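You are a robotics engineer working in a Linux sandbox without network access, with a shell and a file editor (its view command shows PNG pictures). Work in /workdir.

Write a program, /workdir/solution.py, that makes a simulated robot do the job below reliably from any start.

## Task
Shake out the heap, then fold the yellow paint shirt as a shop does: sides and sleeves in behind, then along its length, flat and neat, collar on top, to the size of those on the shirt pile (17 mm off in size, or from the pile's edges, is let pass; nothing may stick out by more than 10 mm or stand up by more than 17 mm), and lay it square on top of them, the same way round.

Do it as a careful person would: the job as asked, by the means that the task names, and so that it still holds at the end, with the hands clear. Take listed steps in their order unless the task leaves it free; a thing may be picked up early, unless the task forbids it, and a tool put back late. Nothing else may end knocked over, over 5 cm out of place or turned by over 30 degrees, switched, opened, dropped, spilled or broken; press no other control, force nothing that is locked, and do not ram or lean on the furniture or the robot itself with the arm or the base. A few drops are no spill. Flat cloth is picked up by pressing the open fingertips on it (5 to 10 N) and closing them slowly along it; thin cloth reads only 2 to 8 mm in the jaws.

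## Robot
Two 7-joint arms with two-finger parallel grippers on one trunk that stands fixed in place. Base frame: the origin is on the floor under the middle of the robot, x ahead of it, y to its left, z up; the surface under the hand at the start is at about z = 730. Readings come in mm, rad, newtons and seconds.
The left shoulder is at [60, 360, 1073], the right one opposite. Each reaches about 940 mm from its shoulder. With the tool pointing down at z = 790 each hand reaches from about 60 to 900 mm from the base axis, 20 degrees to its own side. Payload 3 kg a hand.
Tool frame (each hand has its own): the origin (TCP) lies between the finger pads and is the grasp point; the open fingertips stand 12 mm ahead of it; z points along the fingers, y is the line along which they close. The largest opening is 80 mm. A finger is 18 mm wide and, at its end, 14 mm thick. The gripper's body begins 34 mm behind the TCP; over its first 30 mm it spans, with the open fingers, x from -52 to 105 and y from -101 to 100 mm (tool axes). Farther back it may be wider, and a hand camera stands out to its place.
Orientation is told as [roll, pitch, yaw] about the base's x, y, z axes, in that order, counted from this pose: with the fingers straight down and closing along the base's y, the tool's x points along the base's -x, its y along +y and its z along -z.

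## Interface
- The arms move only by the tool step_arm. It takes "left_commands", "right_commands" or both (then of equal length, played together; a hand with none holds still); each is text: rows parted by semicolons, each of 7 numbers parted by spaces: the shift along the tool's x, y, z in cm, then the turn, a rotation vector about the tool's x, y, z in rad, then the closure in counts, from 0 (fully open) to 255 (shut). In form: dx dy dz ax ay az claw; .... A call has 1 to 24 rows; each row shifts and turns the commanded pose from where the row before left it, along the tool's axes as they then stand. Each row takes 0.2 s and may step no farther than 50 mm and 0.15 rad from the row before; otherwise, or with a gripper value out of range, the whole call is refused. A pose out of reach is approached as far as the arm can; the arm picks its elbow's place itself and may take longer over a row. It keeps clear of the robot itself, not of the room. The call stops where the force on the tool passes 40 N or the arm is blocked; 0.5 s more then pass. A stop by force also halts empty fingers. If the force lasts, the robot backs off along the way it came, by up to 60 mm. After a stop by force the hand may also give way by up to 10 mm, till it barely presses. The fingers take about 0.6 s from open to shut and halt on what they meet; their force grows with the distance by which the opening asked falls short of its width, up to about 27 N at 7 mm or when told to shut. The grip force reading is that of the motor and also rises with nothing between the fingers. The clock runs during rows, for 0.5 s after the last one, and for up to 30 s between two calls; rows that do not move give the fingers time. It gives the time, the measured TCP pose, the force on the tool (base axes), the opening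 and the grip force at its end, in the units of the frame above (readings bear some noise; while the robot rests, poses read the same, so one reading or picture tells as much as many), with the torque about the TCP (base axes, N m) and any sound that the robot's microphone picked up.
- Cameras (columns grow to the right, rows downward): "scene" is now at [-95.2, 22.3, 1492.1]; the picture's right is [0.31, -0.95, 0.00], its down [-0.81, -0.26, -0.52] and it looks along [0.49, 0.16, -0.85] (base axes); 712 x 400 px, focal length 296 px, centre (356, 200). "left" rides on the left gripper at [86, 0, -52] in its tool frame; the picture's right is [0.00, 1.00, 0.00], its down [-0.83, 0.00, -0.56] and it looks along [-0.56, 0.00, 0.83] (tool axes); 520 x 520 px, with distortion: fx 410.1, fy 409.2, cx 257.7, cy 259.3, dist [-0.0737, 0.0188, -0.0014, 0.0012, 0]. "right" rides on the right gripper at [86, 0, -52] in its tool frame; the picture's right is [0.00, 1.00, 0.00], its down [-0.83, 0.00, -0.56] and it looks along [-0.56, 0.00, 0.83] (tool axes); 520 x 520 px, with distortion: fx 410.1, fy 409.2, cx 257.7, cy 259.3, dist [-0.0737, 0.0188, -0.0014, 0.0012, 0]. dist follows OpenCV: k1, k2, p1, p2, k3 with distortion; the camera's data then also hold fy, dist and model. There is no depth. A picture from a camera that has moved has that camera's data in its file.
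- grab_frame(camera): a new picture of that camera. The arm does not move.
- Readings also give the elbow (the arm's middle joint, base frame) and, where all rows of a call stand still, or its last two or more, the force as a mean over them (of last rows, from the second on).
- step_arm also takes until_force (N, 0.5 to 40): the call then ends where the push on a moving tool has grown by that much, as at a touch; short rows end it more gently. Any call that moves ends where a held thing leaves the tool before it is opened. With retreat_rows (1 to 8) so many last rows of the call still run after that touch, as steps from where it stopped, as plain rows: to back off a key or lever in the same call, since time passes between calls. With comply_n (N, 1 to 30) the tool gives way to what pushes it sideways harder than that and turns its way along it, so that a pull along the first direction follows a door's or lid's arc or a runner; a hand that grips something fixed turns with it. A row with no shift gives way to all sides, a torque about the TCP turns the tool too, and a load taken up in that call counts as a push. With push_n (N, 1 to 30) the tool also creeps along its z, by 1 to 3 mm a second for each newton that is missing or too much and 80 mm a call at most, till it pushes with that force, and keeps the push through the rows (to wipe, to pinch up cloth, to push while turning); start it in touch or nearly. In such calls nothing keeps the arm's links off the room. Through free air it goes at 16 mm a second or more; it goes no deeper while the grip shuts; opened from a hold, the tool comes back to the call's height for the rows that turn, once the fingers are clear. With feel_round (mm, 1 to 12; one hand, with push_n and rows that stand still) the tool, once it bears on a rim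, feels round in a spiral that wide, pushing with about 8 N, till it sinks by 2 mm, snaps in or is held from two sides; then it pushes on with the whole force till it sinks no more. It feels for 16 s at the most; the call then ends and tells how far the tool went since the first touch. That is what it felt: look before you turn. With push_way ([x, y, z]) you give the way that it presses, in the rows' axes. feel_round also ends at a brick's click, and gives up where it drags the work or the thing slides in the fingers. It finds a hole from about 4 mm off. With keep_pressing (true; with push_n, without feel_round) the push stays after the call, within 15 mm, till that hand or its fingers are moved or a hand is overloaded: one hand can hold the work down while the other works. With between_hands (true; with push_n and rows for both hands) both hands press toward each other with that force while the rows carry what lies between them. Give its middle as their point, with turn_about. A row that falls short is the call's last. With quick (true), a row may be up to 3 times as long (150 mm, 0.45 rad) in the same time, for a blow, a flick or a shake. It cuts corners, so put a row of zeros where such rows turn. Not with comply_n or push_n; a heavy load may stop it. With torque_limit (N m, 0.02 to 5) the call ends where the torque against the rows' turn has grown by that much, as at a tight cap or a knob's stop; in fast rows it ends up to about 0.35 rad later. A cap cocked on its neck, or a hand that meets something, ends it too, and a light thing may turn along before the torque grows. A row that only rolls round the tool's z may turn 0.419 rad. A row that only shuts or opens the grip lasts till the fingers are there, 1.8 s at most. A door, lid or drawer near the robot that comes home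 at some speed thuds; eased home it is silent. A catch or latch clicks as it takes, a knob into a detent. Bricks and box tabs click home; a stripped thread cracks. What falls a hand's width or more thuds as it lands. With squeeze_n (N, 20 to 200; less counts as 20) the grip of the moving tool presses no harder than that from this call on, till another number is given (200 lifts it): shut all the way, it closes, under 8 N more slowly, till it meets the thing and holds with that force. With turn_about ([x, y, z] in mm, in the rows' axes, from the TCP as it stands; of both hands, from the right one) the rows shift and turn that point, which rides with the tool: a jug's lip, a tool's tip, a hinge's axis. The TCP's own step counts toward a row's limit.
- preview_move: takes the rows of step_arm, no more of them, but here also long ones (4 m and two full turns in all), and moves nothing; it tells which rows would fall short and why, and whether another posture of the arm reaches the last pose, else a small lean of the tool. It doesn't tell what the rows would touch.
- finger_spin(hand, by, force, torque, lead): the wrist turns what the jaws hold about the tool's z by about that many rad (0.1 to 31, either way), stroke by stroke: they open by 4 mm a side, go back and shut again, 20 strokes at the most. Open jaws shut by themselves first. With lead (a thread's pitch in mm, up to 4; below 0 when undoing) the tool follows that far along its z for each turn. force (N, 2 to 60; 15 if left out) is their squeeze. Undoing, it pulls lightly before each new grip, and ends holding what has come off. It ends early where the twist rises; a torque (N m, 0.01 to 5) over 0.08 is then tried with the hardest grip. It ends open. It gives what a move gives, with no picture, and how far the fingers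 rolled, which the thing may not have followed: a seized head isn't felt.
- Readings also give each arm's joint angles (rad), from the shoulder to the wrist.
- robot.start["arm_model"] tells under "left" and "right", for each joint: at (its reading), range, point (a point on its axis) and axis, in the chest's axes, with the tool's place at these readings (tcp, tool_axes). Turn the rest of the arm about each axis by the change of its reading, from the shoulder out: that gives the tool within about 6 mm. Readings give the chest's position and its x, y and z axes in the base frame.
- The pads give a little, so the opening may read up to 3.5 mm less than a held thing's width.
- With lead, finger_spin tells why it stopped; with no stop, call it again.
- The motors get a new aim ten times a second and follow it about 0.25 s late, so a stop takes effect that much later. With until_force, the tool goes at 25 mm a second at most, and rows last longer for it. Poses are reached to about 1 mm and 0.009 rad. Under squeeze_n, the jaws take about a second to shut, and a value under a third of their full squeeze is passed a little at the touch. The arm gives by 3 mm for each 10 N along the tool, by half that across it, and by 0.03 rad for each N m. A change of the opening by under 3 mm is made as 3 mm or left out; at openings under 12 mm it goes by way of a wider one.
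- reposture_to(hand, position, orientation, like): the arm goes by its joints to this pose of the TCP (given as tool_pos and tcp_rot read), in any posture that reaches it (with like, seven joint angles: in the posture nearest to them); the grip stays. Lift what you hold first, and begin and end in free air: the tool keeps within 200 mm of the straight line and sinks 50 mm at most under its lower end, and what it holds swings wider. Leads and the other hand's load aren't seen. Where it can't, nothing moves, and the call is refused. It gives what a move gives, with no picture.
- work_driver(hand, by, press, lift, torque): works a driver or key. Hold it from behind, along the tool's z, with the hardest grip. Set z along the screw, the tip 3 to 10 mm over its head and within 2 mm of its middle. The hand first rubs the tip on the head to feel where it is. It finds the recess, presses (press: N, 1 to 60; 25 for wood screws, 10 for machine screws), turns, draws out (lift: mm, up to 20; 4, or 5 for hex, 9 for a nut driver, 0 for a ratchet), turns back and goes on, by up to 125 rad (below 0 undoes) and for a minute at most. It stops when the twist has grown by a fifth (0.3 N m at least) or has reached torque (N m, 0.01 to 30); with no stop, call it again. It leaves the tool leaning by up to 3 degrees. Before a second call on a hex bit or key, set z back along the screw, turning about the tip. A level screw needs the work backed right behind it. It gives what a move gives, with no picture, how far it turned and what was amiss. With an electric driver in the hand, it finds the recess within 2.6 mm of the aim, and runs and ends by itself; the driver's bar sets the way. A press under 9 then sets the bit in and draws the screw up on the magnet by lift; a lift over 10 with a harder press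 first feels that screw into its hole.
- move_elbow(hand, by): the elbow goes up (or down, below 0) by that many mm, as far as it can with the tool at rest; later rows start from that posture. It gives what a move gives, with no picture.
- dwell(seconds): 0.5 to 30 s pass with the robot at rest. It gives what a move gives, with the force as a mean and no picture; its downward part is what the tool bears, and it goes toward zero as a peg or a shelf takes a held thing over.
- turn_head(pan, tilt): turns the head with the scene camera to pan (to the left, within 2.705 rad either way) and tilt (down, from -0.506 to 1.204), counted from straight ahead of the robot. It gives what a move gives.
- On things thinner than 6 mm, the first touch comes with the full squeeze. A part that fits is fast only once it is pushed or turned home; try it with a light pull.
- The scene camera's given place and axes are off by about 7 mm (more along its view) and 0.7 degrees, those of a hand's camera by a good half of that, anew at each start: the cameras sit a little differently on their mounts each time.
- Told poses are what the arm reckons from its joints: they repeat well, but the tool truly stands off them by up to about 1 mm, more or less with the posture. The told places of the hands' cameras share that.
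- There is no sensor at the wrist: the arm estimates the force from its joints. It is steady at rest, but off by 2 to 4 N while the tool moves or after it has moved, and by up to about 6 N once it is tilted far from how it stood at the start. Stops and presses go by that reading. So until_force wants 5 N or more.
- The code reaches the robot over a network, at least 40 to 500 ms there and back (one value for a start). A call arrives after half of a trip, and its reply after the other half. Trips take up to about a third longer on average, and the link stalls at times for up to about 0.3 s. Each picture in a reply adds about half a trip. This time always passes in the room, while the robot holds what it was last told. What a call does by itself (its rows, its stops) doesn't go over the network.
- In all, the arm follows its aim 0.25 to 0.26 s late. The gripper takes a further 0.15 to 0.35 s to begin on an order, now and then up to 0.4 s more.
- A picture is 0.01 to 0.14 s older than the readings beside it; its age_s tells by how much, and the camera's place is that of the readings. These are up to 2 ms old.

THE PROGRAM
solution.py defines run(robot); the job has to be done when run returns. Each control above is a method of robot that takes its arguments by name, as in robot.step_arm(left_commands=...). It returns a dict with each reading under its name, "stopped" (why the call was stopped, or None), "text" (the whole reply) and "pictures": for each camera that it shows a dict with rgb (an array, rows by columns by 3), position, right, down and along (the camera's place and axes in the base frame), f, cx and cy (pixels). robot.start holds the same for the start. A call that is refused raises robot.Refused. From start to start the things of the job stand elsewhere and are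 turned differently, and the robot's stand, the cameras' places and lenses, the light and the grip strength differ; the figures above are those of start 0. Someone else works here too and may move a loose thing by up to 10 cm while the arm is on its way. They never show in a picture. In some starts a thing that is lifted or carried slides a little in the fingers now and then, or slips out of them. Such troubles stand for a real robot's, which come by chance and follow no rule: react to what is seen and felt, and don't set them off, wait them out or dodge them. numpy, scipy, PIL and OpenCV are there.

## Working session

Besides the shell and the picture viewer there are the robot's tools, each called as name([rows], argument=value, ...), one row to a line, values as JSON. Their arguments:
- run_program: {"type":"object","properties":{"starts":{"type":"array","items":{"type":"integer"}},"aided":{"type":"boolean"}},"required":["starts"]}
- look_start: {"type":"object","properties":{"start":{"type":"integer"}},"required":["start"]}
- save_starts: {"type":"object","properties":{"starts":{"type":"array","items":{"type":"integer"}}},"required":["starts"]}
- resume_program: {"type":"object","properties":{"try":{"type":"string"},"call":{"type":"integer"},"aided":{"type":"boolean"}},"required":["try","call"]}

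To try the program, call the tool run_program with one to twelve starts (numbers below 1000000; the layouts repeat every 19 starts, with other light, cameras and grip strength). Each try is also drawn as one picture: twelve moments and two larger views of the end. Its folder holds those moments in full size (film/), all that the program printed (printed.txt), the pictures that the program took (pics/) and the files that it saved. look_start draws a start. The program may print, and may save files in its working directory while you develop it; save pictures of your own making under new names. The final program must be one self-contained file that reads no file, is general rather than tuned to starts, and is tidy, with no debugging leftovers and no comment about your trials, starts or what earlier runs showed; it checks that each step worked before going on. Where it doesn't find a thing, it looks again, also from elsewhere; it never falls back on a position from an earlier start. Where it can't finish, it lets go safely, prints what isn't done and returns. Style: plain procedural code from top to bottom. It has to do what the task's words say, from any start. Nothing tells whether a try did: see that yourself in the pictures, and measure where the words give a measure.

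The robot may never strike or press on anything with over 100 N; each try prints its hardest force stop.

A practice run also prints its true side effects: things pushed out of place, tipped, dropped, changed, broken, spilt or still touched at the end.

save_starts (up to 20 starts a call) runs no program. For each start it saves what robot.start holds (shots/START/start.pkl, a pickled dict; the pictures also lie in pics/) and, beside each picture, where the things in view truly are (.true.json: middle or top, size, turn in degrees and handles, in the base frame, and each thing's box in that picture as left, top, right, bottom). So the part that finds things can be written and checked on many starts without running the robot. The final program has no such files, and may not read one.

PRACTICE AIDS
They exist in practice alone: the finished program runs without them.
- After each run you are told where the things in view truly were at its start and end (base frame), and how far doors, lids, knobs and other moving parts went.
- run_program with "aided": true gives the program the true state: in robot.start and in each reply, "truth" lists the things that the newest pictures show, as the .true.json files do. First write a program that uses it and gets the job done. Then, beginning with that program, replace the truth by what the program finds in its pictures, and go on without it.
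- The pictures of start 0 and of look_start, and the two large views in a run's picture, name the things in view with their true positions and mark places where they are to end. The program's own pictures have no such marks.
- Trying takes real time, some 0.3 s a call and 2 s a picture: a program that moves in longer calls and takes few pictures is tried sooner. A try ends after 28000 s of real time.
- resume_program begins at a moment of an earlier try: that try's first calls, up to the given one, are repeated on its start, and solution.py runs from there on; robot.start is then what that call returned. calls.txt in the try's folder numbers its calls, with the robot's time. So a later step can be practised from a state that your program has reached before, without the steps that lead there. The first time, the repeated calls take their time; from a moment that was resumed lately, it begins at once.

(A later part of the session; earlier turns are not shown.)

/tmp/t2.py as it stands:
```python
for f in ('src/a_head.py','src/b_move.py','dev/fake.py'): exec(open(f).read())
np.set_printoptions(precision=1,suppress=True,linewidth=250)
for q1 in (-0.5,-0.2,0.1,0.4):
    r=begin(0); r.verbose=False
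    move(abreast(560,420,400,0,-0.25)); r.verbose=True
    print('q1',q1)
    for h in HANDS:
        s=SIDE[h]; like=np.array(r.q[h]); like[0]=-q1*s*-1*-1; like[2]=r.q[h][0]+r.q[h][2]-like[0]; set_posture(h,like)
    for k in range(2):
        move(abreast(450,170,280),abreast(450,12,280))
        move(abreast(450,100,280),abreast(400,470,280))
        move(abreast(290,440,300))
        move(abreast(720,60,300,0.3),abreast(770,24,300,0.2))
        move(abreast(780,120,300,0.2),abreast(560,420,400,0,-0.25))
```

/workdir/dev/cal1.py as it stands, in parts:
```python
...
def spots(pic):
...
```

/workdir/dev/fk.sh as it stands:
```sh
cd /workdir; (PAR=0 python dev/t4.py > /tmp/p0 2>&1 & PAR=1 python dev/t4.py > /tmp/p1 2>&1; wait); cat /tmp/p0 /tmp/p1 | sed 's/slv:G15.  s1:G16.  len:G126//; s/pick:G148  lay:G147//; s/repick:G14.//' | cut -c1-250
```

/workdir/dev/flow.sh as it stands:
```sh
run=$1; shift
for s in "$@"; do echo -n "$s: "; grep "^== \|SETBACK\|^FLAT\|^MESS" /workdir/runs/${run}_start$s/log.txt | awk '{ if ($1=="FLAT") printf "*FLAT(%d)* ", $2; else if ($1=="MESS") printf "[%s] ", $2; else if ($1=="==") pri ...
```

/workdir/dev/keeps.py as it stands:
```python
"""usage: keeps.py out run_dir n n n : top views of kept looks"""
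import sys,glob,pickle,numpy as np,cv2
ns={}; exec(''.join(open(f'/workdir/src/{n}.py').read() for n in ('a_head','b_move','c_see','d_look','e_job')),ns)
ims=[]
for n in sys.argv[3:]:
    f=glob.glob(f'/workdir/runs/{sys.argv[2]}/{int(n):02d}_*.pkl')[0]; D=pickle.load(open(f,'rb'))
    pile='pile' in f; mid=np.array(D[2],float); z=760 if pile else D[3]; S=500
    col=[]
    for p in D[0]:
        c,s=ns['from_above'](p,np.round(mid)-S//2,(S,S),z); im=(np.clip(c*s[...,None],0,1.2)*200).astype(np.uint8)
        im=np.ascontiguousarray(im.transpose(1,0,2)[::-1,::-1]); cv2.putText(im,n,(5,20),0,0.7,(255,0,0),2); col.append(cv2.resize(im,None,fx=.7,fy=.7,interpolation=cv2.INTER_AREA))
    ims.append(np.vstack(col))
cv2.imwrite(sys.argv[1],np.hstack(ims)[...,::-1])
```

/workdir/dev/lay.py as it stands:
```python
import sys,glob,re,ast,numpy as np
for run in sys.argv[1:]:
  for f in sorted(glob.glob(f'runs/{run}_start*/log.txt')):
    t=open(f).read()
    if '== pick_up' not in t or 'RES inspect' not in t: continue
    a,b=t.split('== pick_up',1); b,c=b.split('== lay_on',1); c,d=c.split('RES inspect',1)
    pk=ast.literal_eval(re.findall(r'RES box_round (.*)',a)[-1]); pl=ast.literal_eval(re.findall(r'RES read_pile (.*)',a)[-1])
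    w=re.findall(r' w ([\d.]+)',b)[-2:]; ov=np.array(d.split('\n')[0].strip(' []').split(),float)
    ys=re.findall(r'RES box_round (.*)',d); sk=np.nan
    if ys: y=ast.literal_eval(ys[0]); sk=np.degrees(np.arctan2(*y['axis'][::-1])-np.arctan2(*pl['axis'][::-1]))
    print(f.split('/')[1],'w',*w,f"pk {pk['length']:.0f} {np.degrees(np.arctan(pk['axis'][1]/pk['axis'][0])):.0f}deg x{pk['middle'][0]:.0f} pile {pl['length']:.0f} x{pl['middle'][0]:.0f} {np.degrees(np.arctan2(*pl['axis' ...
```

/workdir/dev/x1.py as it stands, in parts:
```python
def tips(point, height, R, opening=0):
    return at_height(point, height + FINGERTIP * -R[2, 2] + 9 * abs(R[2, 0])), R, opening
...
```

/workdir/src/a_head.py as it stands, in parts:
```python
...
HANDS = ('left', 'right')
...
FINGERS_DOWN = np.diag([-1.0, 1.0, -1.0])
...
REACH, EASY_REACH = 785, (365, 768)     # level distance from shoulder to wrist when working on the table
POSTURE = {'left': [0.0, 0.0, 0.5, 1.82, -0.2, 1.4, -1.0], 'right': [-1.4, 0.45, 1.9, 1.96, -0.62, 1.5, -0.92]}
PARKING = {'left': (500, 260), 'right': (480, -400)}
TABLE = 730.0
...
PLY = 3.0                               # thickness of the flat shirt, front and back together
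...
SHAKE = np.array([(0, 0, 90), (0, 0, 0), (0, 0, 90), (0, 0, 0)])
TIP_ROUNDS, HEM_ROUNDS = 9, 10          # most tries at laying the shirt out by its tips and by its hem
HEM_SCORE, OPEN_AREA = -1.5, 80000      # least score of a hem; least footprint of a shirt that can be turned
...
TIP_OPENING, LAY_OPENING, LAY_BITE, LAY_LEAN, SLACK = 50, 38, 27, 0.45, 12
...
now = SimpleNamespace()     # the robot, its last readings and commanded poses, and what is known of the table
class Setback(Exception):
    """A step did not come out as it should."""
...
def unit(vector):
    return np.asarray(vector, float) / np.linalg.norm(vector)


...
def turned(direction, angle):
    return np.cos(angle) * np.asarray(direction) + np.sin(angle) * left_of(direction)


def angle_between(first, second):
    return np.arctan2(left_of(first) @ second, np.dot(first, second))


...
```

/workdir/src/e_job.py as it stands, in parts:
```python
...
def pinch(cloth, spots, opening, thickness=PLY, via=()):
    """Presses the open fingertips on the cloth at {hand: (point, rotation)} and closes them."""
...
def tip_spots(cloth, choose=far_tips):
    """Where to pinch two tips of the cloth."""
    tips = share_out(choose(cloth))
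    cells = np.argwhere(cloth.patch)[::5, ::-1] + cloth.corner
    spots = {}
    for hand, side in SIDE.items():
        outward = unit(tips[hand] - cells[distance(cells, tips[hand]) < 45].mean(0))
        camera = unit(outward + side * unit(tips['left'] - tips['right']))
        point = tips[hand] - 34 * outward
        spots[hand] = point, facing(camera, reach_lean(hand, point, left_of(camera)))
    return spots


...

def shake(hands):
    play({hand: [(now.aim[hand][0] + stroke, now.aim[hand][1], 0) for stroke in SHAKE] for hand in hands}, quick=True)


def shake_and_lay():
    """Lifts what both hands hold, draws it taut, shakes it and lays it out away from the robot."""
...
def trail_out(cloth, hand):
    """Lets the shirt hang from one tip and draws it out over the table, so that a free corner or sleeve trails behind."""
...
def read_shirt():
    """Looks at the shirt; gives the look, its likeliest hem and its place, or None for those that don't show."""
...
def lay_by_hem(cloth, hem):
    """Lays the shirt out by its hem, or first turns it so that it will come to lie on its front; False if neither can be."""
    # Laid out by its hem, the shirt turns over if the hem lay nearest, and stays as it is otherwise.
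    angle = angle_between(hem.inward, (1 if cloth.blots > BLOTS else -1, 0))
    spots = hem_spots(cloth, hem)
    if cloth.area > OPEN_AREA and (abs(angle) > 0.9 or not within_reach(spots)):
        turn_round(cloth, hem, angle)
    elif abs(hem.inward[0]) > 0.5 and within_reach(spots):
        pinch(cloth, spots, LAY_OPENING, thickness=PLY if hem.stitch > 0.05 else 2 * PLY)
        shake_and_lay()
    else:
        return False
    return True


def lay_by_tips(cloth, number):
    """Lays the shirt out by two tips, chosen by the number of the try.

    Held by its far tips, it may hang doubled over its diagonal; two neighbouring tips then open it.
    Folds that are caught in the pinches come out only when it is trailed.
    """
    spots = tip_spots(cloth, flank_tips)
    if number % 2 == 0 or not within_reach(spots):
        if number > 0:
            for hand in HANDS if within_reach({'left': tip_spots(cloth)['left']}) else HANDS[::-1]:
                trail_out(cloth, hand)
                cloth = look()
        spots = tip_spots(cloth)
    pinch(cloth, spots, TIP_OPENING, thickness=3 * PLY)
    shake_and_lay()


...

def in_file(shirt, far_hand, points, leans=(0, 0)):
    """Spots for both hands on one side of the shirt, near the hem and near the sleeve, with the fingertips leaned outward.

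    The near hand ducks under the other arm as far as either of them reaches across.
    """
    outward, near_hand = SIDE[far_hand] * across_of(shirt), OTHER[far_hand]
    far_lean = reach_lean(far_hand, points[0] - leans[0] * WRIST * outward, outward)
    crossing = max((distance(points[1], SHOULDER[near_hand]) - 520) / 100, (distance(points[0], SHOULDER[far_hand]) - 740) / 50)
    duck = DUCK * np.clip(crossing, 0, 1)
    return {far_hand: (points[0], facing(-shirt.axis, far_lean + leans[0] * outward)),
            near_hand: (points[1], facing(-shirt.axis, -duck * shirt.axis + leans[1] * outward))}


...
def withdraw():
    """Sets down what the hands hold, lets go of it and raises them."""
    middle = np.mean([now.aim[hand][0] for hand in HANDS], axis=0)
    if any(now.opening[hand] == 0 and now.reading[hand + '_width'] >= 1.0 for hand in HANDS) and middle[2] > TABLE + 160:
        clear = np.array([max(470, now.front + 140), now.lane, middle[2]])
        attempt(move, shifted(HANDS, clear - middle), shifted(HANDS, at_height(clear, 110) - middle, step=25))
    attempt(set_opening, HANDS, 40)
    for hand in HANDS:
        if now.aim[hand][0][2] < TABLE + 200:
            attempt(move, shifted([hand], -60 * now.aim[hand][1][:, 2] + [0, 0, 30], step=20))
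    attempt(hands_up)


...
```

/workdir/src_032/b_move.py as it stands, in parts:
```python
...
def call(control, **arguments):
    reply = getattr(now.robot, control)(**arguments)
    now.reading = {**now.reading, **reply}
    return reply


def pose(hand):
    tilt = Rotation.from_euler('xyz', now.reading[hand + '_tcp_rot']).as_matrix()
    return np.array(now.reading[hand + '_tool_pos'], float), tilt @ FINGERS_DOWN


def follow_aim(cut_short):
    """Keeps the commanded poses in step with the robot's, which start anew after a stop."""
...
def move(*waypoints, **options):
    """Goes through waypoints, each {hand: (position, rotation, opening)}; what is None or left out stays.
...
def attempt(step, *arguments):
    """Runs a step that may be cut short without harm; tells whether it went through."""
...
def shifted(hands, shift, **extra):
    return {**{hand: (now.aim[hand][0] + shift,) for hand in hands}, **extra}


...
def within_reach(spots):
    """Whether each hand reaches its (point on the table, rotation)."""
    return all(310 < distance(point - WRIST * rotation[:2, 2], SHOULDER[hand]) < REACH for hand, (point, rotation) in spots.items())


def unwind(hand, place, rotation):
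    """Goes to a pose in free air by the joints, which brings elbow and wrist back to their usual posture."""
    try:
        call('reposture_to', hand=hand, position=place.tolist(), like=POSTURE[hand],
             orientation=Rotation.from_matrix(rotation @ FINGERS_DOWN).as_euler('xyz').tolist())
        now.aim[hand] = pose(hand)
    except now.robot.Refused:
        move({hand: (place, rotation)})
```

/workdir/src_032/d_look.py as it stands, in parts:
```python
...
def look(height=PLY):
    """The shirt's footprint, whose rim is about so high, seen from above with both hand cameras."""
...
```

View /tmp/s.png

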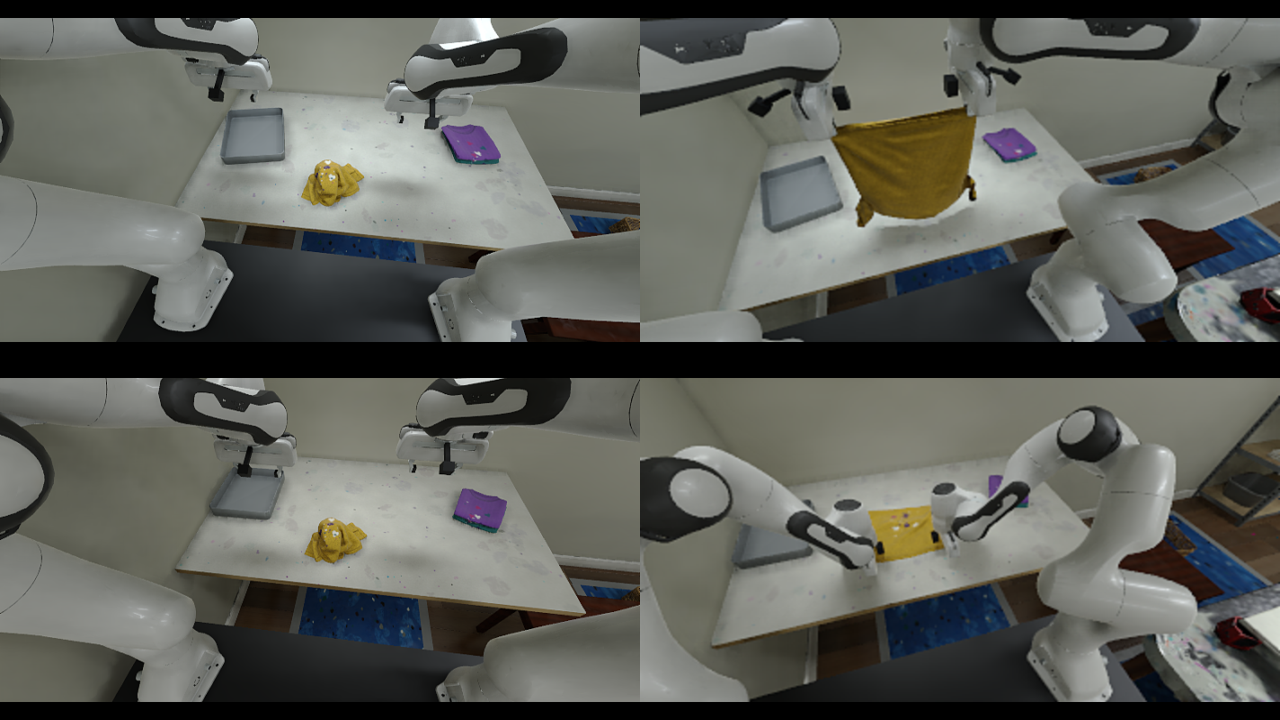

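```bash
cd /workdir && for f in runs/03[13]_start*/log.txt; do awk '/^\[/{w=$NF} /^     l /{ if ($NF>372) print w, int($NF/10)*10}' $f; done | sort | uniq -c | sort -k3,3nr | head -20; python - <<'E'
p='/workdir/src/e_job.py'; s=open(p).read()
def rep(a,b,n=1):
    global s
    assert s.count(a)==n,(a,s.count(a)); s=s.replace(a,b)
rep('''        camera = unit(outward + side * unit(tips['left'] - tips['right']))
''','''        swing = angle_between((0, side), outward + side * unit(tips['left'] - tips['right']))
        camera = turned((0, side), np.clip(swing, -1.1, 1.1))
''')
rep('''def shake(hands):''','''def at_hand(spots):
    """Whether both hands reach their spots and stand beside each other there; crossed arms swing their elbows out."""
    return within_reach(spots) and spots['left'][0][1] - spots['right'][0][1] > ELBOW_ROOM


def shake(hands):''')
rep("(abs(angle) > 0.9 or not within_reach(spots))","(abs(angle) > 0.9 or not at_hand(spots))")
rep("abs(hem.inward[0]) > 0.5 and within_reach(spots)","abs(hem.inward[0]) > 0.5 and at_hand(spots)")
i=s.index("def lay_by_tips("); j=s.index("def in_file(")
s=s[:i]+'''def lay_by_tips(cloth, choose):
    """Lays the shirt out by the tips chosen so, or with no choice after trailing it; gives the next choice.

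    Held by its far tips, it may hang doubled over its diagonal; two neighbouring tips then open it.
    Folds that are caught in the pinches come out only when it is trailed.
    """
    if not choose or not at_hand(tip_spots(cloth, choose)):
        for hand in HANDS if within_reach({'left': tip_spots(cloth)['left']}) else HANDS[::-1]:
            trail_out(cloth, hand)
            cloth = look()
        choose = far_tips
    if at_hand(tip_spots(cloth, choose)):
        pinch(cloth, tip_spots(cloth, choose), TIP_OPENING, thickness=3 * PLY)
        shake_and_lay()
    return flank_tips if choose is far_tips else None


def spread_out():
    """Shakes and lays the shirt until it lies flat on its front, collar toward the robot."""
    hem_rounds, choose = 0, far_tips
    while True:
        cloth, hem, shirt = read_shirt()
        if shirt:
            return shirt
        if hem and hem_rounds < HEM_ROUNDS and lay_by_hem(cloth, hem):
            hem_rounds += 1
        elif now.tip_rounds < TIP_ROUNDS:
            hem_rounds, now.tip_rounds = 0, now.tip_rounds + 1
            choose = lay_by_tips(cloth, choose)
        else:
            raise Setback('the shirt does not lie flat')


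'''+s[j:]
open(p,'w').write(s)
p='/workdir/src/a_head.py'; s=open(p).read()
rep("TIP_ROUNDS, HEM_ROUNDS = 9, 10          #","TIP_ROUNDS, HEM_ROUNDS = 13, 10         #")
rep("POSTURE = {","ELBOW_ROOM = 115                        # least distance in y between hands that work beside each other\nPOSTURE = {")
open(p,'w').write(s)
E
```

```text
      1 attempt>hands_up>unwind 510
      1 insist>withdraw>attempt 510
      1 lay_by_tips>lay_by_tips>pinch 500
      1 withdraw>attempt>set_opening 500
      1 lay_by_tips>lay_by_tips>pinch 460
      1 withdraw>attempt>set_opening 460
      1 attempt>hands_up>unwind 440
      1 do_job>withdraw>attempt 440
      1 lay_by_tips>lay_by_tips>pinch 440
      1 withdraw>attempt>set_opening 440
      2 do_job>withdraw>attempt 430
      1 do_job>withdraw>attempt 420
      2 attempt>hands_up>unwind 420
      1 attempt>hands_up>unwind 410
      1 do_job>withdraw>attempt 410
      2 look>hands_up>unwind 390
      4 withdraw>attempt>set_opening 390
      6 mess>fold_second_side>fold_side 390
      1 attempt>hands_up>unwind 380
      1 fold_second_side>fold_side>let_go 380
```

```bash
cd /workdir && grep -h -A3 "reposture_to" runs/03[0-3]_start*/log.txt | grep "^     ! " | cut -c1-110 | sed 's/[0-9]\+/N/g' | sort | uniq -c; python - <<'E'
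p='/workdir/src/b_move.py'; s=open(p).read()
def rep(a,b,n=1):
    global s
    assert s.count(a)==n,(a,s.count(a)); s=s.replace(a,b)
rep('''    reply = getattr(now.robot, control)(**arguments)
''','''    try:
        reply = getattr(now.robot, control)(**arguments)
    except now.robot.Refused as refusal:
        follow_aim(True)
        raise Setback(f'{control} was refused: {refusal}') from None
''')
i=s.index("    try:\n        call('reposture_to'")
s=s[:i]+'''    try:
        reply = call('reposture_to', hand=hand, position=place.tolist(), like=POSTURE[hand],
                     orientation=Rotation.from_matrix(rotation @ FINGERS_DOWN).as_euler('xyz').tolist())
    except Setback:
        move({hand: (place, rotation)})
        return
    now.aim[hand] = pose(hand)
    if reply['stopped']:
        raise Setback(reply['stopped'])
'''
open(p,'w').write(s)
p='/workdir/src/e_job.py'; s=open(p).read()
rep('''    for hand in HANDS:
        if now.aim[hand][0][2] < TABLE + 200:
            attempt(move, shifted([hand], -60 * now.aim[hand][1][:, 2] + [0, 0, 30], step=20))
''','''    raised = {hand: (place - 60 * rotation[:, 2] + [0, 0, 30],) for hand, (place, rotation) in now.aim.items()
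              if place[2] < TABLE + 200}
    if raised:
        attempt(move, {'step': 20, **raised})
''')
open(p,'w').write(s)
E
grep -n "stopped" dev/t4.py dev/fake*.py 2>/dev/null | head -3; dev/mk.sh dev/logtail.py dev/snaps.py && timeout 500 bash dev/fk.sh | cut -c1-100 | head -24
```

```text
     62      ! hardest press of base, trunk or arm so far: N N
      1      ! the left forearm leant on something, up to N N
dev/fake.py:31:        r={'stopped':None,'text':text,'time_s':s.t}
Traceback (most recent call last):
  File "/workdir/dev/t4.py", line 27, in <module>
    for k in range(int(__import__('os').environ['PAR']),19,2): one(k,{1:-30,11:-30}.get(k,-50),False
                                                               ~~~^^^^^^^^^^^^^^^^^^^^^^^^^^^^^^^^^^
  File "/workdir/dev/t4.py", line 18, in one
    route=dry_job(k,FR.get(k,210)-10)
  File "<string>", line 48, in dry_job
  File "<string>", line 14, in step
  File "<string>", line 48, in <lambda>
TypeError: pick_up() takes 2 positional arguments but 3 were given
Traceback (most recent call last):
  File "/workdir/dev/t4.py", line 27, in <module>
    for k in range(int(__import__('os').environ['PAR']),19,2): one(k,{1:-30,11:-30}.get(k,-50),False
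                                                               ~~~^^^^^^^^^^^^^^^^^^^^^^^^^^^^^^^^^^
  File "/workdir/dev/t4.py", line 18, in one
    route=dry_job(k,FR.get(k,210)-10)
  File "<string>", line 48, in dry_job
  File "<string>", line 14, in step
  File "<string>", line 48, in <lambda>
TypeError: pick_up() takes 2 positional arguments but 3 were given
```

```bash
cd /workdir && grep -n "pick_up\|lay_on" dev/t3.py dev/t4.py dev/t2.py dev/fake.py dev/dry*.py 2>/dev/null | cut -c1-260
```

```text
dev/dry.py:48:    step('pick', lambda: (hands_up(), pick_up(p, packet, 35)))
dev/dry.py:49:    step('lay', lay_on, berth, 227)
```

```bash
cd /workdir && grep -rn "pick_up\|lay_on" dev/*.py | grep -v "^dev/v\|snaps\|split(\|in t" | cut -c1-220; sed -n 1,8p dev/t4.py | cut -c1-200
```

```text
dev/dry.py:48:    step('pick', lambda: (hands_up(), pick_up(p, packet, 35)))
dev/dry.py:49:    step('lay', lay_on, berth, 227)
dev/pick.py:4:    I=[k for k,l in enumerate(L) if l.startswith('== pick_up')]
dev/pick.py:8:        if L[k].startswith('RES lay_on'): break
dev/pick.py:12:            elif L[k].endswith('pick_up') or L[k].endswith('lay_on'): out.append(f'{v[0][9]}/{v[1][9]}')
dev/synth.py:48:    step('pick',lambda:(hands_up(),pick_up(p,packet,0)))
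dev/synth.py:49:    step('lay',lay_on,230,DRIFT)
dev/x2.py:17:    pick_up(cloth, packet, 0); scene('hang'); state('hang')
dev/x2.py:18:    lay_on(SimpleNamespace(middle=np.array([580., -100]), axis=np.array([1., 0]), height=0), packet)
dev/x7.py:14:    pick_up(cloth, packet, 0); state('hang')
dev/x7.py:15:    lay_on(SimpleNamespace(middle=np.array([620., -50]), axis=np.array([1., 0]), length=221, width=181, height=-7), packet.length)
import sys
for f in ('src/a_head.py','src/b_move.py','src/c_see.py','src/d_look.py','src/e_job.py','dev/fake.py','dev/synth.py'): exec(open(f).read())
np.set_printoptions(precision=1,suppress=True,linewidth=250)
FR={15:360,3:310,8:310,13:310,16:310,1:260,6:260,18:260}
picture_from=lambda *a:None

def one(k,lane,verbose):
    global dbg
```

```bash
cd /workdir && sed -i 's/pick_up(p,packet,0)/pick_up(p,packet)/; s/lay_on,230,DRIFT/lay_on,230/' dev/synth.py && timeout 560 bash dev/fk.sh | cut -c1-100 | head -24
```

```text
0 -50 t375  trr:M0.11 dia:M0.11 slv:G152  s1:G165  len:G135    [([666, -536], 8), ([608, -256], 1), 
2 -50 t379  trr:M0.11 dia:M0.11 slv:G152  s1:G165  len:G135    [([579, -509], -33), ([608, -256], 1)
4 -50 t371  trr:M0.11 dia:M0.11 slv:G152  s1:G165  len:G135    [([647, -500], 13), ([607, -256], 1),
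6 -50 t399  dia:M0.11 slv:G152  s1:G165  len:G135    [([731, -506], 9), ([706, -104], 0), [0.0, 0.0,
8 -50 t399  slv:G152  s1:G165  len:G135  fetch:G169    insp:G169  pat:G169  ret:G169 M0.08 [([820, -
10 -50 t372  trr:M0.11 dia:M0.11 slv:G152  s1:G165  len:G135    [([583, -479], 0), ([605, -255], 0),
12 -50 t388  trr:M0.11 dia:M0.11 slv:G152  s1:G165  len:G135    [([465, -575], -18), ([605, -255], 0
14 -50 t373  trr:M0.11 dia:M0.11 slv:G152  s1:G165  len:G135    [([638, -514], 0), ([608, -256], 1),
16 -50 t404  slv:G152  s1:G165  len:G135    [([740, -593], 8), ([706, -104], 0), [0.0, 0.0, 0.0, 0.0
18 -50 t373  dia:M0.11 slv:G152  s1:G165  len:G135    [([620, -492], 0), ([608, -256], 1), [0.0, 0.0
1 -30 t372  dia:M0.11 r2:G166  slv:G153  s1:G167  len:G134    [([656, -439], 31), ([607, -235], 0), 
3 -50 t382  slv:G152  s1:G165  len:G135    [([726, -529], 34), ([608, -256], 1), [0.0, 0.0, 0.0, 0.0
5 -50 t376  trr:M0.11 dia:M0.11 slv:G152  s1:G165  len:G135    [([544, -453], -10), ([605, -254], 0)
7 -50 t400  trr:M0.11 dia:M0.11 slv:G152  s1:G165  len:G135    [([691, -539], -15), ([706, -104], 0)
9 -50 t380  trr:M0.11 dia:M0.11 slv:G152  s1:G165  len:G135    [([592, -507], 33), ([605, -254], 0),
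11 -30 t368  dia:M0.11 r2:G166  slv:G153  s1:G167  len:G134    [([634, -423], 19), ([607, -250], 0),
13 -50 t373  slv:G152  s1:G165  len:G135    [([663, -508], 20), ([607, -256], 1), [0.0, 0.0, 0.0, 0.
15 -50 t410  slv:G153  s1:G163  len:G134    [([812, -539], -23), ([712, -95], 1), [0.0, 0.0, 0.0, 0.
17 -50 t393  trr:M0.11 dia:M0.11 slv:G152  s1:G165  len:G135    [([507, -568], 25), ([605, -255], 0)
```

run_program(starts=[96,97,99,101,104,107,108,111,121,122,129,148])

```text
start 96: the program ran to its end; ended at 407 s after 216 calls; force stops 0; side effects: none; picture: runs/034_start96/film.png
truly, at the start (base frame, mm): yellow paint shirt middle [441.0, 77.0, 762.0], its own corners (two of the hem, then the upper outer ends) [[362.0, 73.0, 731.0], [434.0, 82.0, 731.0], [490.0, -21.0, 731.0], [386.0, 154.0, 731.0]], the middle of its top edge [525.0, 55.0, 735.0], 20% lying open; laundry tray middle [647.0, 418.0, 755.0], turned -15.0 degrees; folded purple paint shirt middle [656.0, -439.0, 761.0], turned -59.0 degrees
truly, at the end (base frame, mm): yellow paint shirt middle [645.0, -431.0, 784.0], its own corners (two of the hem, then the upper outer ends) [[706.0, -377.0, 774.0], [761.0, -453.0, 774.0], [644.0, -395.0, 787.0], [711.0, -440.0, 795.0]], the middle of its top edge [735.0, -360.0, 773.0], 28% lying open; folded purple paint shirt middle [660.0, -426.0, 761.0], turned -59.0 degrees; folded teal paint shirt middle [660.0, -435.0, 740.0], turned -61.0 degrees; laundry tray middle [647.0, 418.0, 755.0], turned -15.0 degrees

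start 97: the program ran to its end; ended at 369 s after 214 calls; force stops 0; side effects: none; picture: runs/034_start97/film.png
truly, at the start (base frame, mm): yellow paint shirt middle [391.0, 27.0, 762.0], its own corners (two of the hem, then the upper outer ends) [[312.0, 23.0, 731.0], [384.0, 32.0, 731.0], [440.0, -71.0, 731.0], [336.0, 104.0, 731.0]], the middle of its top edge [475.0, 5.0, 735.0], 20% lying open; laundry tray middle [654.0, 416.0, 755.0], turned 1.0 degrees; folded purple paint shirt middle [579.0, -509.0, 761.0], turned -123.0 degrees; folded teal paint shirt middle [572.0, -511.0, 740.0], turned -126.0 degrees
truly, at the end (base frame, mm): yellow paint shirt middle [573.0, -488.0, 784.0], its own corners (two of the hem, then the upper outer ends) [[653.0, -516.0, 775.0], [593.0, -583.0, 775.0], [620.0, -506.0, 788.0], [587.0, -550.0, 789.0]], the middle of its top edge [678.0, -544.0, 773.0], 29% lying open; folded purple paint shirt middle [580.0, -494.0, 761.0], turned -124.0 degrees; folded teal paint shirt middle [572.0, -494.0, 740.0], turned -126.0 degrees; laundry tray middle [654.0, 416.0, 755.0], turned 1.0 degrees

start 99: the program ran to its end; ended at 387 s after 211 calls; force stops 0; side effects: none; picture: runs/034_start99/film.png
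truly, at the start (base frame, mm): yellow paint shirt middle [391.0, 27.0, 762.0], its own corners (two of the hem, then the upper outer ends) [[312.0, 23.0, 731.0], [384.0, 32.0, 731.0], [440.0, -71.0, 731.0], [336.0, 104.0, 731.0]], the middle of its top edge [475.0, 5.0, 735.0], 20% lying open; laundry tray middle [590.0, 397.0, 755.0], turned 10.0 degrees; folded purple paint shirt middle [647.0, -500.0, 761.0], turned -77.0 degrees; folded teal paint shirt middle [650.0, -502.0, 740.0], turned -79.0 degrees
truly, at the end (base frame, mm): yellow paint shirt middle [637.0, -492.0, 783.0], its own corners (two of the hem, then the upper outer ends) [[720.0, -438.0, 775.0], [733.0, -523.0, 776.0], [661.0, -445.0, 785.0], [698.0, -519.0, 791.0]], the middle of its top edge [749.0, -458.0, 773.0], 28% lying open; folded purple paint shirt middle [640.0, -491.0, 761.0], turned -77.0 degrees; folded teal paint shirt middle [642.0, -491.0, 740.0], turned -79.0 degrees; laundry tray middle [590.0, 397.0, 755.0], turned 10.0 degrees

start 101: the program ran to its end; ended at 412 s after 219 calls; force stops 0; side effects: none; picture: runs/034_start101/film.png
truly, at the start (base frame, mm): yellow paint shirt middle [441.0, 27.0, 762.0], its own corners (two of the hem, then the upper outer ends) [[362.0, 23.0, 731.0], [434.0, 32.0, 731.0], [490.0, -71.0, 731.0], [386.0, 104.0, 731.0]], the middle of its top edge [525.0, 5.0, 735.0], 20% lying open; laundry tray middle [669.0, 366.0, 755.0], turned 13.0 degrees
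truly, at the end (base frame, mm): yellow paint shirt middle [723.0, -484.0, 784.0], its own corners (two of the hem, then the upper outer ends) [[805.0, -454.0, 775.0], [817.0, -506.0, 775.0], [734.0, -444.0, 784.0], [787.0, -511.0, 787.0]], the middle of its top edge [843.0, -454.0, 773.0], 27% lying open; folded purple paint shirt middle [739.0, -493.0, 761.0], turned -82.0 degrees; folded teal paint shirt middle [741.0, -493.0, 740.0], turned -83.0 degrees; laundry tray middle [669.0, 366.0, 755.0], turned 13.0 degrees
Not done: the shirt does not lie square on the pile

start 104: the program ran to its end; ended at 386 s after 207 calls; force stops 0; side effects: none; picture: runs/034_start104/film.png
truly, at the start (base frame, mm): yellow paint shirt middle [391.0, 27.0, 762.0], its own corners (two of the hem, then the upper outer ends) [[312.0, 23.0, 731.0], [384.0, 32.0, 731.0], [440.0, -71.0, 731.0], [336.0, 104.0, 731.0]], the middle of its top edge [475.0, 5.0, 735.0], 20% lying open; laundry tray middle [611.0, 386.0, 755.0], turned 3.0 degrees
truly, at the end (base frame, mm): yellow paint shirt middle [580.0, -502.0, 785.0], its own corners (two of the hem, then the upper outer ends) [[623.0, -446.0, 776.0], [673.0, -481.0, 776.0], [570.0, -466.0, 792.0], [629.0, -520.0, 789.0]], the middle of its top edge [685.0, -444.0, 773.0], 27% lying open; folded purple paint shirt middle [591.0, -497.0, 761.0], turned -62.0 degrees; folded teal paint shirt middle [593.0, -507.0, 740.0], turned -63.0 degrees; laundry tray middle [611.0, 386.0, 755.0], turned 3.0 degrees

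start 107: the program ran to its end; ended at 355 s after 205 calls; force stops 0; side effects: none; picture: runs/034_start107/film.png
truly, at the start (base frame, mm): yellow paint shirt middle [391.0, 27.0, 762.0], its own corners (two of the hem, then the upper outer ends) [[312.0, 23.0, 731.0], [384.0, 32.0, 731.0], [440.0, -71.0, 731.0], [336.0, 104.0, 731.0]], the middle of its top edge [475.0, 5.0, 735.0], 20% lying open; laundry tray middle [643.0, 382.0, 755.0], turned -17.0 degrees
truly, at the end (base frame, mm): yellow paint shirt middle [456.0, -566.0, 784.0], its own corners (two of the hem, then the upper outer ends) [[540.0, -560.0, 773.0], [514.0, -617.0, 779.0], [488.0, -548.0, 786.0], [490.0, -626.0, 790.0]], the middle of its top edge [572.0, -607.0, 772.0], 28% lying open; folded purple paint shirt middle [464.0, -567.0, 761.0], turned -107.0 degrees; folded teal paint shirt middle [460.0, -571.0, 740.0], turned -110.0 degrees; laundry tray middle [643.0, 382.0, 755.0], turned -17.0 degrees

start 108: the program ran to its end; ended at 340 s after 209 calls; force stops 0; side effects: none; picture: runs/034_start108/film.png
truly, at the start (base frame, mm): yellow paint shirt middle [491.0, 27.0, 762.0], its own corners (two of the hem, then the upper outer ends) [[412.0, 23.0, 731.0], [484.0, 31.0, 731.0], [540.0, -71.0, 731.0], [436.0, 104.0, 731.0]], the middle of its top edge [575.0, 5.0, 735.0], 20% lying open; laundry tray middle [749.0, 381.0, 755.0], turned -5.0 degrees; folded purple paint shirt middle [662.0, -500.0, 761.0], turned -111.0 degrees
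truly, at the end (base frame, mm): yellow paint shirt middle [661.0, -500.0, 784.0], its own corners (two of the hem, then the upper outer ends) [[755.0, -496.0, 776.0], [738.0, -560.0, 777.0], [692.0, -484.0, 784.0], [667.0, -552.0, 788.0]], the middle of its top edge [772.0, -532.0, 773.0], 27% lying open; folded purple paint shirt middle [680.0, -501.0, 761.0], turned -109.0 degrees; folded teal paint shirt middle [675.0, -505.0, 740.0], turned -111.0 degrees

start 111: the program ran to its end; ended at 393 s after 227 calls; force stops 0; side effects: none; picture: runs/034_start111/film.png
truly, at the start (base frame, mm): yellow paint shirt middle [485.0, 9.0, 762.0], its own corners (two of the hem, then the upper outer ends) [[564.0, 13.0, 731.0], [492.0, 4.0, 731.0], [436.0, 107.0, 731.0], [540.0, -68.0, 731.0]], the middle of its top edge [401.0, 31.0, 735.0], 20% lying open; laundry tray middle [687.0, 400.0, 755.0], turned -8.0 degrees
truly, at the end (base frame, mm): yellow paint shirt middle [737.0, -579.0, 783.0], its own corners (two of the hem, then the upper outer ends) [[827.0, -551.0, 779.0], [826.0, -609.0, 775.0], [775.0, -532.0, 781.0], [797.0, -628.0, 793.0]], the middle of its top edge [850.0, -552.0, 773.0], 27% lying open; folded purple paint shirt middle [748.0, -581.0, 761.0], turned -82.0 degrees; folded teal paint shirt middle [750.0, -583.0, 740.0], turned -84.0 degrees

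start 121: the program ran to its end; ended at 390 s after 215 calls; force stops 0; side effects: none; picture: runs/034_start121/film.png
truly, at the start (base frame, mm): yellow paint shirt middle [391.0, 27.0, 762.0], its own corners (two of the hem, then the upper outer ends) [[312.0, 23.0, 731.0], [384.0, 32.0, 731.0], [440.0, -71.0, 731.0], [336.0, 104.0, 731.0]], the middle of its top edge [475.0, 5.0, 735.0], 20% lying open; laundry tray middle [565.0, 417.0, 755.0], turned 1.0 degrees
truly, at the end (base frame, mm): yellow paint shirt middle [695.0, -530.0, 784.0], its own corners (two of the hem, then the upper outer ends) [[775.0, -501.0, 780.0], [780.0, -585.0, 777.0], [759.0, -510.0, 779.0], [728.0, -600.0, 791.0]], the middle of its top edge [809.0, -575.0, 773.0], 29% lying open; folded purple paint shirt middle [710.0, -535.0, 761.0], turned -105.0 degrees; folded teal paint shirt middle [705.0, -542.0, 740.0], turned -107.0 degrees; laundry tray middle [565.0, 417.0, 755.0], turned 1.0 degrees

start 122: the program ran to its end; ended at 373 s after 208 calls; force stops 0; side effects: none; picture: runs/034_start122/film.png
truly, at the start (base frame, mm): yellow paint shirt middle [491.0, 77.0, 762.0], its own corners (two of the hem, then the upper outer ends) [[412.0, 73.0, 731.0], [484.0, 82.0, 731.0], [540.0, -21.0, 731.0], [436.0, 154.0, 731.0]], the middle of its top edge [575.0, 55.0, 735.0], 20% lying open; folded purple paint shirt middle [820.0, -499.0, 761.0], turned -79.0 degrees; folded teal paint shirt middle [822.0, -501.0, 740.0], turned -81.0 degrees
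truly, at the end (base frame, mm): yellow paint shirt middle [825.0, -496.0, 784.0], its own corners (two of the hem, then the upper outer ends) [[922.0, -444.0, 777.0], [908.0, -506.0, 773.0], [873.0, -482.0, 777.0], [868.0, -550.0, 792.0]], the middle of its top edge [938.0, -465.0, 773.0], 26% lying open; folded purple paint shirt middle [836.0, -491.0, 761.0], turned -80.0 degrees; folded teal paint shirt middle [838.0, -490.0, 740.0], turned -83.0 degrees

start 129: the program ran to its end; ended at 431 s after 228 calls; force stops 0; side effects: none; picture: runs/034_start129/film.png
truly, at the start (base frame, mm): yellow paint shirt middle [541.0, 27.0, 762.0], its own corners (two of the hem, then the upper outer ends) [[462.0, 23.0, 731.0], [534.0, 32.0, 731.0], [590.0, -71.0, 731.0], [486.0, 104.0, 731.0]], the middle of its top edge [625.0, 5.0, 735.0], 20% lying open; laundry tray middle [786.0, 411.0, 755.0], turned 0.0 degrees
truly, at the end (base frame, mm): yellow paint shirt middle [808.0, -524.0, 784.0], its own corners (two of the hem, then the upper outer ends) [[907.0, -506.0, 776.0], [881.0, -587.0, 776.0], [868.0, -503.0, 782.0], [849.0, -584.0, 790.0]], the middle of its top edge [921.0, -555.0, 773.0], 28% lying open; folded purple paint shirt middle [815.0, -529.0, 761.0], turned -102.0 degrees; folded teal paint shirt middle [812.0, -539.0, 740.0], turned -104.0 degrees

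start 148: the program ran to its end; ended at 444 s after 218 calls; force stops 0; side effects: none; picture: runs/034_start148/film.png
truly, at the start (base frame, mm): yellow paint shirt middle [541.0, 27.0, 762.0], its own corners (two of the hem, then the upper outer ends) [[462.0, 23.0, 731.0], [534.0, 32.0, 731.0], [590.0, -71.0, 731.0], [486.0, 104.0, 731.0]], the middle of its top edge [625.0, 5.0, 735.0], 20% lying open; laundry tray middle [786.0, 411.0, 755.0], turned 0.0 degrees
truly, at the end (base frame, mm): yellow paint shirt middle [797.0, -528.0, 785.0], its own corners (two of the hem, then the upper outer ends) [[874.0, -521.0, 773.0], [870.0, -577.0, 774.0], [825.0, -505.0, 790.0], [840.0, -583.0, 789.0]], the middle of its top edge [919.0, -559.0, 773.0], 27% lying open; folded purple paint shirt middle [808.0, -531.0, 761.0], turned -102.0 degrees; folded teal paint shirt middle [804.0, -540.0, 740.0], turned -104.0 degrees
```

```bash
cd /workdir && bash dev/flow.sh 034 96 97 99 101 104 107 108 111 121 122 129 148 | grep . | cut -c1-110; python dev/judge.py /tmp/j.png 034 96:660,-426,-59 97:580,-494,-124 99:640,-491,-77 101:739,-493,-82 104:591,-497,-62 107:464,-567,-107 108:680,-501,-109 111:748,-581,-82 121:710,-535,-105 122:836,-491,-80 129:815,-529,-102 148:808,-531,-102; python dev/lay.py 034; grep -h "^\[" runs/034_start96/log.txt | tail -1
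```

```text
96: start T S H slv F1 F2 F3 fetch push lay pat ret trk push trk 
97: start T S H slv F1 F2 F3 fetch push lay pat ret trk push trk 
99: start T S H slv F1 F2 F3 fetch push lay pat ret trk push trk 
101: start T S H slv F1 F2 F3 fetch push lay pat W ret trk push trk 
104: start T S H slv F1 F2 F3 fetch push lay pat ret trk push trk 
107: start T S H slv F1 F2 F3 fetch push lay pat ret trk push trk 
108: start T S H slv F1 F2 F3 fetch push lay pat ret trk push trk 
111: start T S R H slv F1 F2 F3 fetch push lay pat ret trk push trk 
121: start T S H slv F1 F2 F3 fetch push lay pat ret trk push trk 
122: start T S H slv F1 F2 F3 fetch push lay pat ret trk push trk 
129: start T S H slv F1 F2 F3 fetch push lay pat ret trk push_pile trk push trk 
148: start T S H slv F1 F2 F3 fetch push lay pat ret trk push_pile trk push trk 
96 over c/f/l/r [-4. 10.  8. -2.] box 229x191 4deg w [176. 185. 186.] own [-5.1  5.3  7.8 -2.5] [-1.9  6.5  7.7 -5.3]
97 over c/f/l/r [6. 2. 6. 6.] box 237x200 2deg w [147. 193. 195.] own [ 3.7  0.6 10.6  4. ] [8.1 0.1 6.6 0.5]
99 over c/f/l/r [ 9. -5.  8. -1.] box 230x196 3deg w [170. 182. 195.] own [ 1.  -5.3  5.   0.9] [ 8.8 -5.6  7.4 -2.4]
101 over c/f/l/r [  5.   9.  16. -19.] box 235x184 8deg w [162. 177. 170.] own [  3.9   6.4  14.2 -18.8] [  8.3   6.6   9.6 -17.2]
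104 over c/f/l/r [ 8.  5.  0. -6.] box 232x181 5deg w [166. 177. 177.] own [ 3.9  2.4 -2.4 -8.4] [  6.5   2.1   2.2 -10.1]
107 over c/f/l/r [ 6. -0. -1.  1.] box 234x189 -2deg w [169. 181. 184.] own [ 5.6 -1.9 -1.2  0.2] [ 7.8 -0.6 -1.5  0.5]
108 over c/f/l/r [-11.  10.  -8.   4.] box 224x184 3deg w [162. 179. 183.] own [-8.3  9.1  2.5 -7.8] [-7.2  7.6  0.8 -5.5]
111 over c/f/l/r [-4.  5.  6. -7.] box 227x186 3deg w [164. 176. 186.] own [ 0.3  2.1  3.9 -9.2] [ 1.5  3.8  4.7 -6.1]
121 over c/f/l/r [-1. 10.  5.  9.] box 237x202 -3deg w [158. 190. 185.] own [ 1.2  9.  11.   3.3] [0.1 7.1 4.8 3.4]
122 over c/f/l/r [-4.  3. -8. -6.] box 227x174 1deg w [158. 169. 172.] own [-8.5 -0.8 -9.3 -7.1] [-1.6 -0.5 -6.5 -9.7]
129 over c/f/l/r [3. 0. 4. 6.] box 232x198 -0deg w [162. 186. 194.] own [ 3.8 -1.   8.1  4.5] [ 4.1 -0.8  4.5  3.7]
148 over c/f/l/r [ 8.  5. -2. -8.] box 242x178 2deg w [161. 173. 172.] own [ 7.6  1.8 -5.2 -8.5] [ 9.3  2.6 -1.5 -9.4]
034_start101 w 6.9 5.2 pk 213 -1deg x455 pile 218 x621 5deg | c/f 4 6 gain 24 shift -1 lr 16 skew 6.7
034_start104 w 5.9 6.7 pk 218 3deg x457 pile 220 x614 5deg | c/f 4 2 gain 18 shift 1 lr 3 skew 4.4
034_start107 w 6.8 5.8 pk 220 -0deg x464 pile 218 x594 5deg | c/f 6 -2 gain 11 shift 4 lr -1 skew -1.8
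034_start108 w 6.5 5.7 pk 213 2deg x456 pile 218 x588 10deg | c/f -8 9 gain 15 shift -9 lr 5 skew 1.4
034_start111 w 6.6 5.7 pk 217 0deg x460 pile 220 x607 6deg | c/f 0 2 gain 15 shift -1 lr 7 skew 2.9
034_start121 w 6.5 3.8 pk 219 4deg x456 pile 219 x593 9deg | c/f 1 9 gain 19 shift -4 lr 4 skew -2.3
034_start122 w 5.1 5.5 pk 216 3deg x473 pile 219 x769 24deg | c/f -8 -1 gain 3 shift -4 lr -1 skew 1.3
034_start129 w 4.2 5.3 pk 215 1deg x456 pile 221 x748 14deg | c/f 4 -1 gain 17 shift 2 lr 2 skew -1.1
034_start148 w 4.0 5.4 pk 220 1deg x456 pile 219 x740 15deg | c/f 8 2 gain 18 shift 3 lr 2 skew 1.7
034_start96 w 6.8 8.1 pk 213 2deg x448 pile 219 x608 4deg | c/f -5 5 gain 16 shift -5 lr 5 skew 3.6
034_start97 w 6.1 4.2 pk 222 0deg x456 pile 220 x597 6deg | c/f 4 1 gain 11 shift 2 lr 3 skew 0.8
034_start99 w 6.3 5.4 pk 215 3deg x452 pile 220 x600 7deg | c/f 1 -5 gain 10 shift 3 lr 2 skew 2.4
[216] t=406.1 real=3754 grab_frame right track_pile>pile_pictures>picture_from
```

View /tmp/j.png

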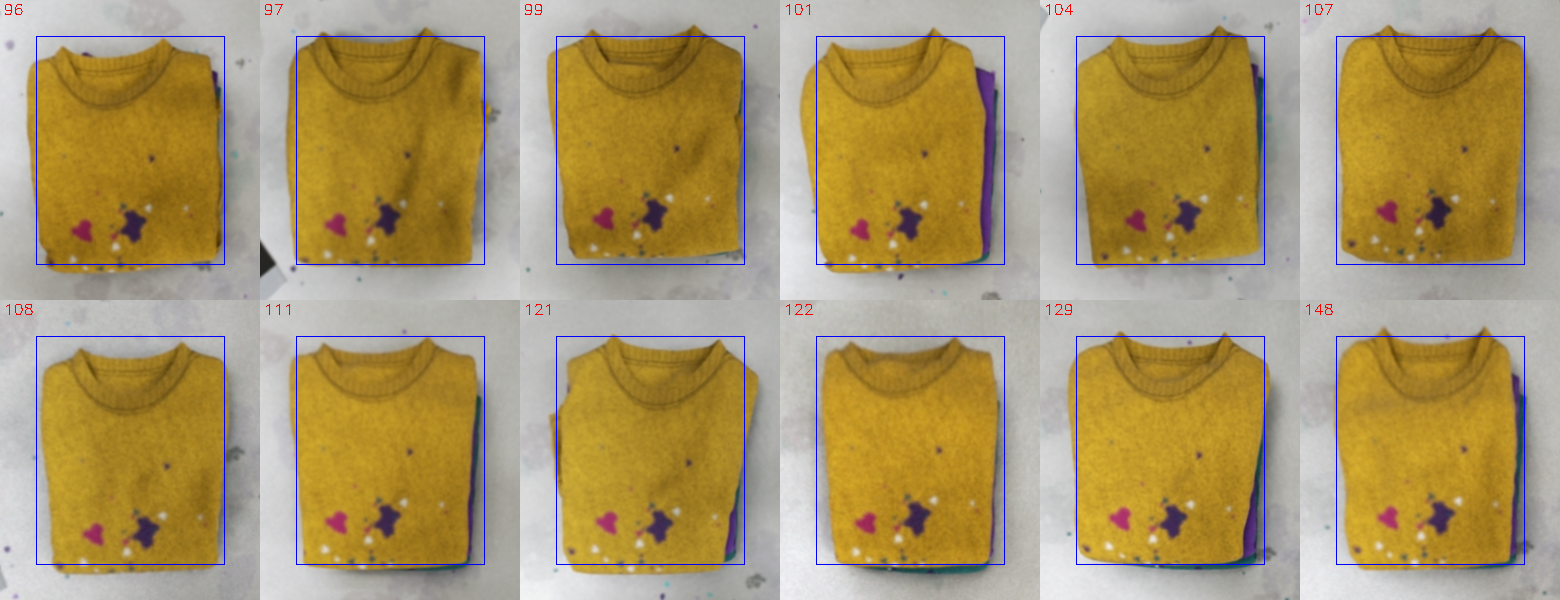

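```bash
cd /workdir && python dev/mid.py 034 | head -13; grep "^KEEP\|^== " runs/034_start101/log.txt | awk '{printf "%s %s | ", $2, $3}' | cut -c200-700; grep "RES read_pile" runs/034_start101/log.txt | cut -c1-140; python dev/keeps.py /tmp/s.png 034_start101 9 10 12 14 16;  sed -n '/^== pick_up/,/^== inspect/p' runs/034_start101/log.txt | cut -c1-100 | grep -v "^STATE\|^RES" | tail -24
```

```text
034_start101 [ 0.9 -0.7  3.5 14.7  6.9  5.2]
034_start104 [0.3 0.  1.  2.1 5.9 6.7]
034_start107 [ 1.1 -0.3 -1.7  0.2  6.8  5.8]
034_start108 [ 1.  -0.3 -0.3  4.9  6.5  5.7]
034_start111 [ 0.5 -0.1  0.7  6.6  6.6  5.7]
034_start121 [ 2.4 -2.6 -4.3  7.2  6.5  3.8]
034_start122 [-0.3  0.6 -1.  -0.1  5.1  5.5]
034_start129 [ 2.2 -2.2 -2.2  4.5  4.2  5.3]
034_start148 [-0.8  0.8  0.1  1.2  4.   5.4]
034_start96 [-0.8  0.5  2.4  5.3  6.8  8.1]
034_start97 [ 0.7 -0.2 -0.7  5.1  6.1  4.2]
034_start99 [-0.9  0.6  1.4  0.7  6.3  5.4]
[ 0.5 -0.3 -0.1  4.4  6.   5.6] [1.  1.  2.  3.9 1.  1. ]
| 7 look | fold_side 77 | fold_second_side 87 | 8 look | fold_side 92 | fold_length 102 | 9 look | 10 look | fetch_pile 121 | 11 pile | plan_route 126 | push_pile 126 | 12 pile | transfer 139 | 13 look | pick_up 143 | lay_on 151 | inspect 155 | 14 pile | 15 look | pat_flat 160 | tuck_in 178 | inspect 178 | 16 pile | 17 look | inspect 191 | 18 pile | 19 look | withdraw 196 | return_pile 200 | track_pile 200 | 20 pile | 21 look | plan_route 206 | push_pile 206 | track_pile 214 | 22 pile | 23 look |
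RES read_pile {'middle': [727.2, -503.1], 'axis': [0.984, 0.179], 'length': 217.2, 'width': 176.7, 'height': 37.0}
RES read_pile {'middle': [726.7, -502.3], 'axis': [0.986, 0.167], 'length': 217.0, 'width': 177.9, 'height': 37.0}
RES read_pile {'middle': [621.3, -244.6], 'axis': [0.996, 0.091], 'length': 217.7, 'width': 180.4, 'height': 35.0}
     r [553.4, -112.3, 749.6] aim [ 553.  -112.8  748.4] F [0.7, 0.4, 5.3] w 47.7 q [-0.5  0.9  0.8 
[149] t=265.4 real=2609 step_arm  transfer>pick_up>pinch
     l [555.7, 20.0, 750.4] aim [554.3  20.2 747.4] F [-1.3, -0.9, 9.0] w 47.9 q [ 0.2  0.7  0.4  2.
     r [553.5, -112.1, 748.6] aim [ 553.  -112.8  746.1] F [-0.1, 0.2, 6.7] w 47.7 q [-0.5  0.9  0.8
[150] t=271.1 real=2902 step_arm  pinch>attempt>set_opening
     l [555.9, 19.6, 750.5] aim [554.3  20.2 747.4] F [-1.2, 0.1, 9.3] w 7.0 q [ 0.2  0.7  0.4  2.  
     r [553.6, -112.1, 748.1] aim [ 553.  -112.8  746.1] F [-0.4, -0.6, 5.2] w 5.2 q [-0.5  0.9  0.8
[151] t=274.7 real=2981 step_arm  insist>transfer>pick_up
     l [406.7, 21.9, 1003.1] aim [ 405.8   21.5 1003.7] F [-1.5, -2.8, 0.5] w 6.9 q [ 0.3 -0.2  0.5 
     r [405.1, -111.6, 1003.3] aim [ 404.5 -111.4 1003.7] F [-0.4, 0.6, 0.2] w 5.2 q [-1.6  0.7  2.2
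== lay_on 151
[152] t=278.8 real=3023 step_arm  insist>transfer>lay_on
     l [724.1, -159.9, 1013.9] aim [ 723.6 -159.8 1012.5] F [-1.1, -3.8, 0.6] w 6.8 q [ 0.5  0.8  0.
     r [738.9, -291.7, 1009.8] aim [ 739.  -291.8 1010.8] F [-1.0, 0.8, 0.2] w 5.2 q [-1.   0.7  1.2
[153] t=283.8 real=3086 step_arm  insist>transfer>lay_on
     l [516.8, -183.1, 800.4] aim [ 516.8 -184.   800.3] F [-0.7, -2.6, 2.1] w 6.9 q [ 0.9  0.8 -0. 
     r [533.0, -315.2, 799.0] aim [ 532.2 -316.   798.5] F [0.4, 0.9, 2.4] w 5.2 q [-1.1  0.7  1.   
[154] t=285.1 real=3104 step_arm  transfer>lay_on>set_opening
     l [516.8, -183.0, 800.3] aim [ 516.8 -184.   800.3] F [-1.4, -1.9, 1.3] w 27.9 q [ 0.9  0.8 -0.
     r [533.0, -315.3, 799.0] aim [ 532.2 -316.   798.5] F [-0.1, 0.2, 1.4] w 28.2 q [-1.1  0.7  1. 
[155] t=288.1 real=3123 step_arm  insist>transfer>lay_on
     l [459.1, -189.8, 895.8] aim [ 459.  -190.7  895.8] F [-0.2, -0.9, 0.5] w 27.9 q [ 0.3  0.7  0.
     r [474.8, -321.7, 893.4] aim [ 474.5 -322.7  893.9] F [0.3, -0.6, 0.7] w 28.2 q [-1.5  0.4  1.6
== inspect 155
```

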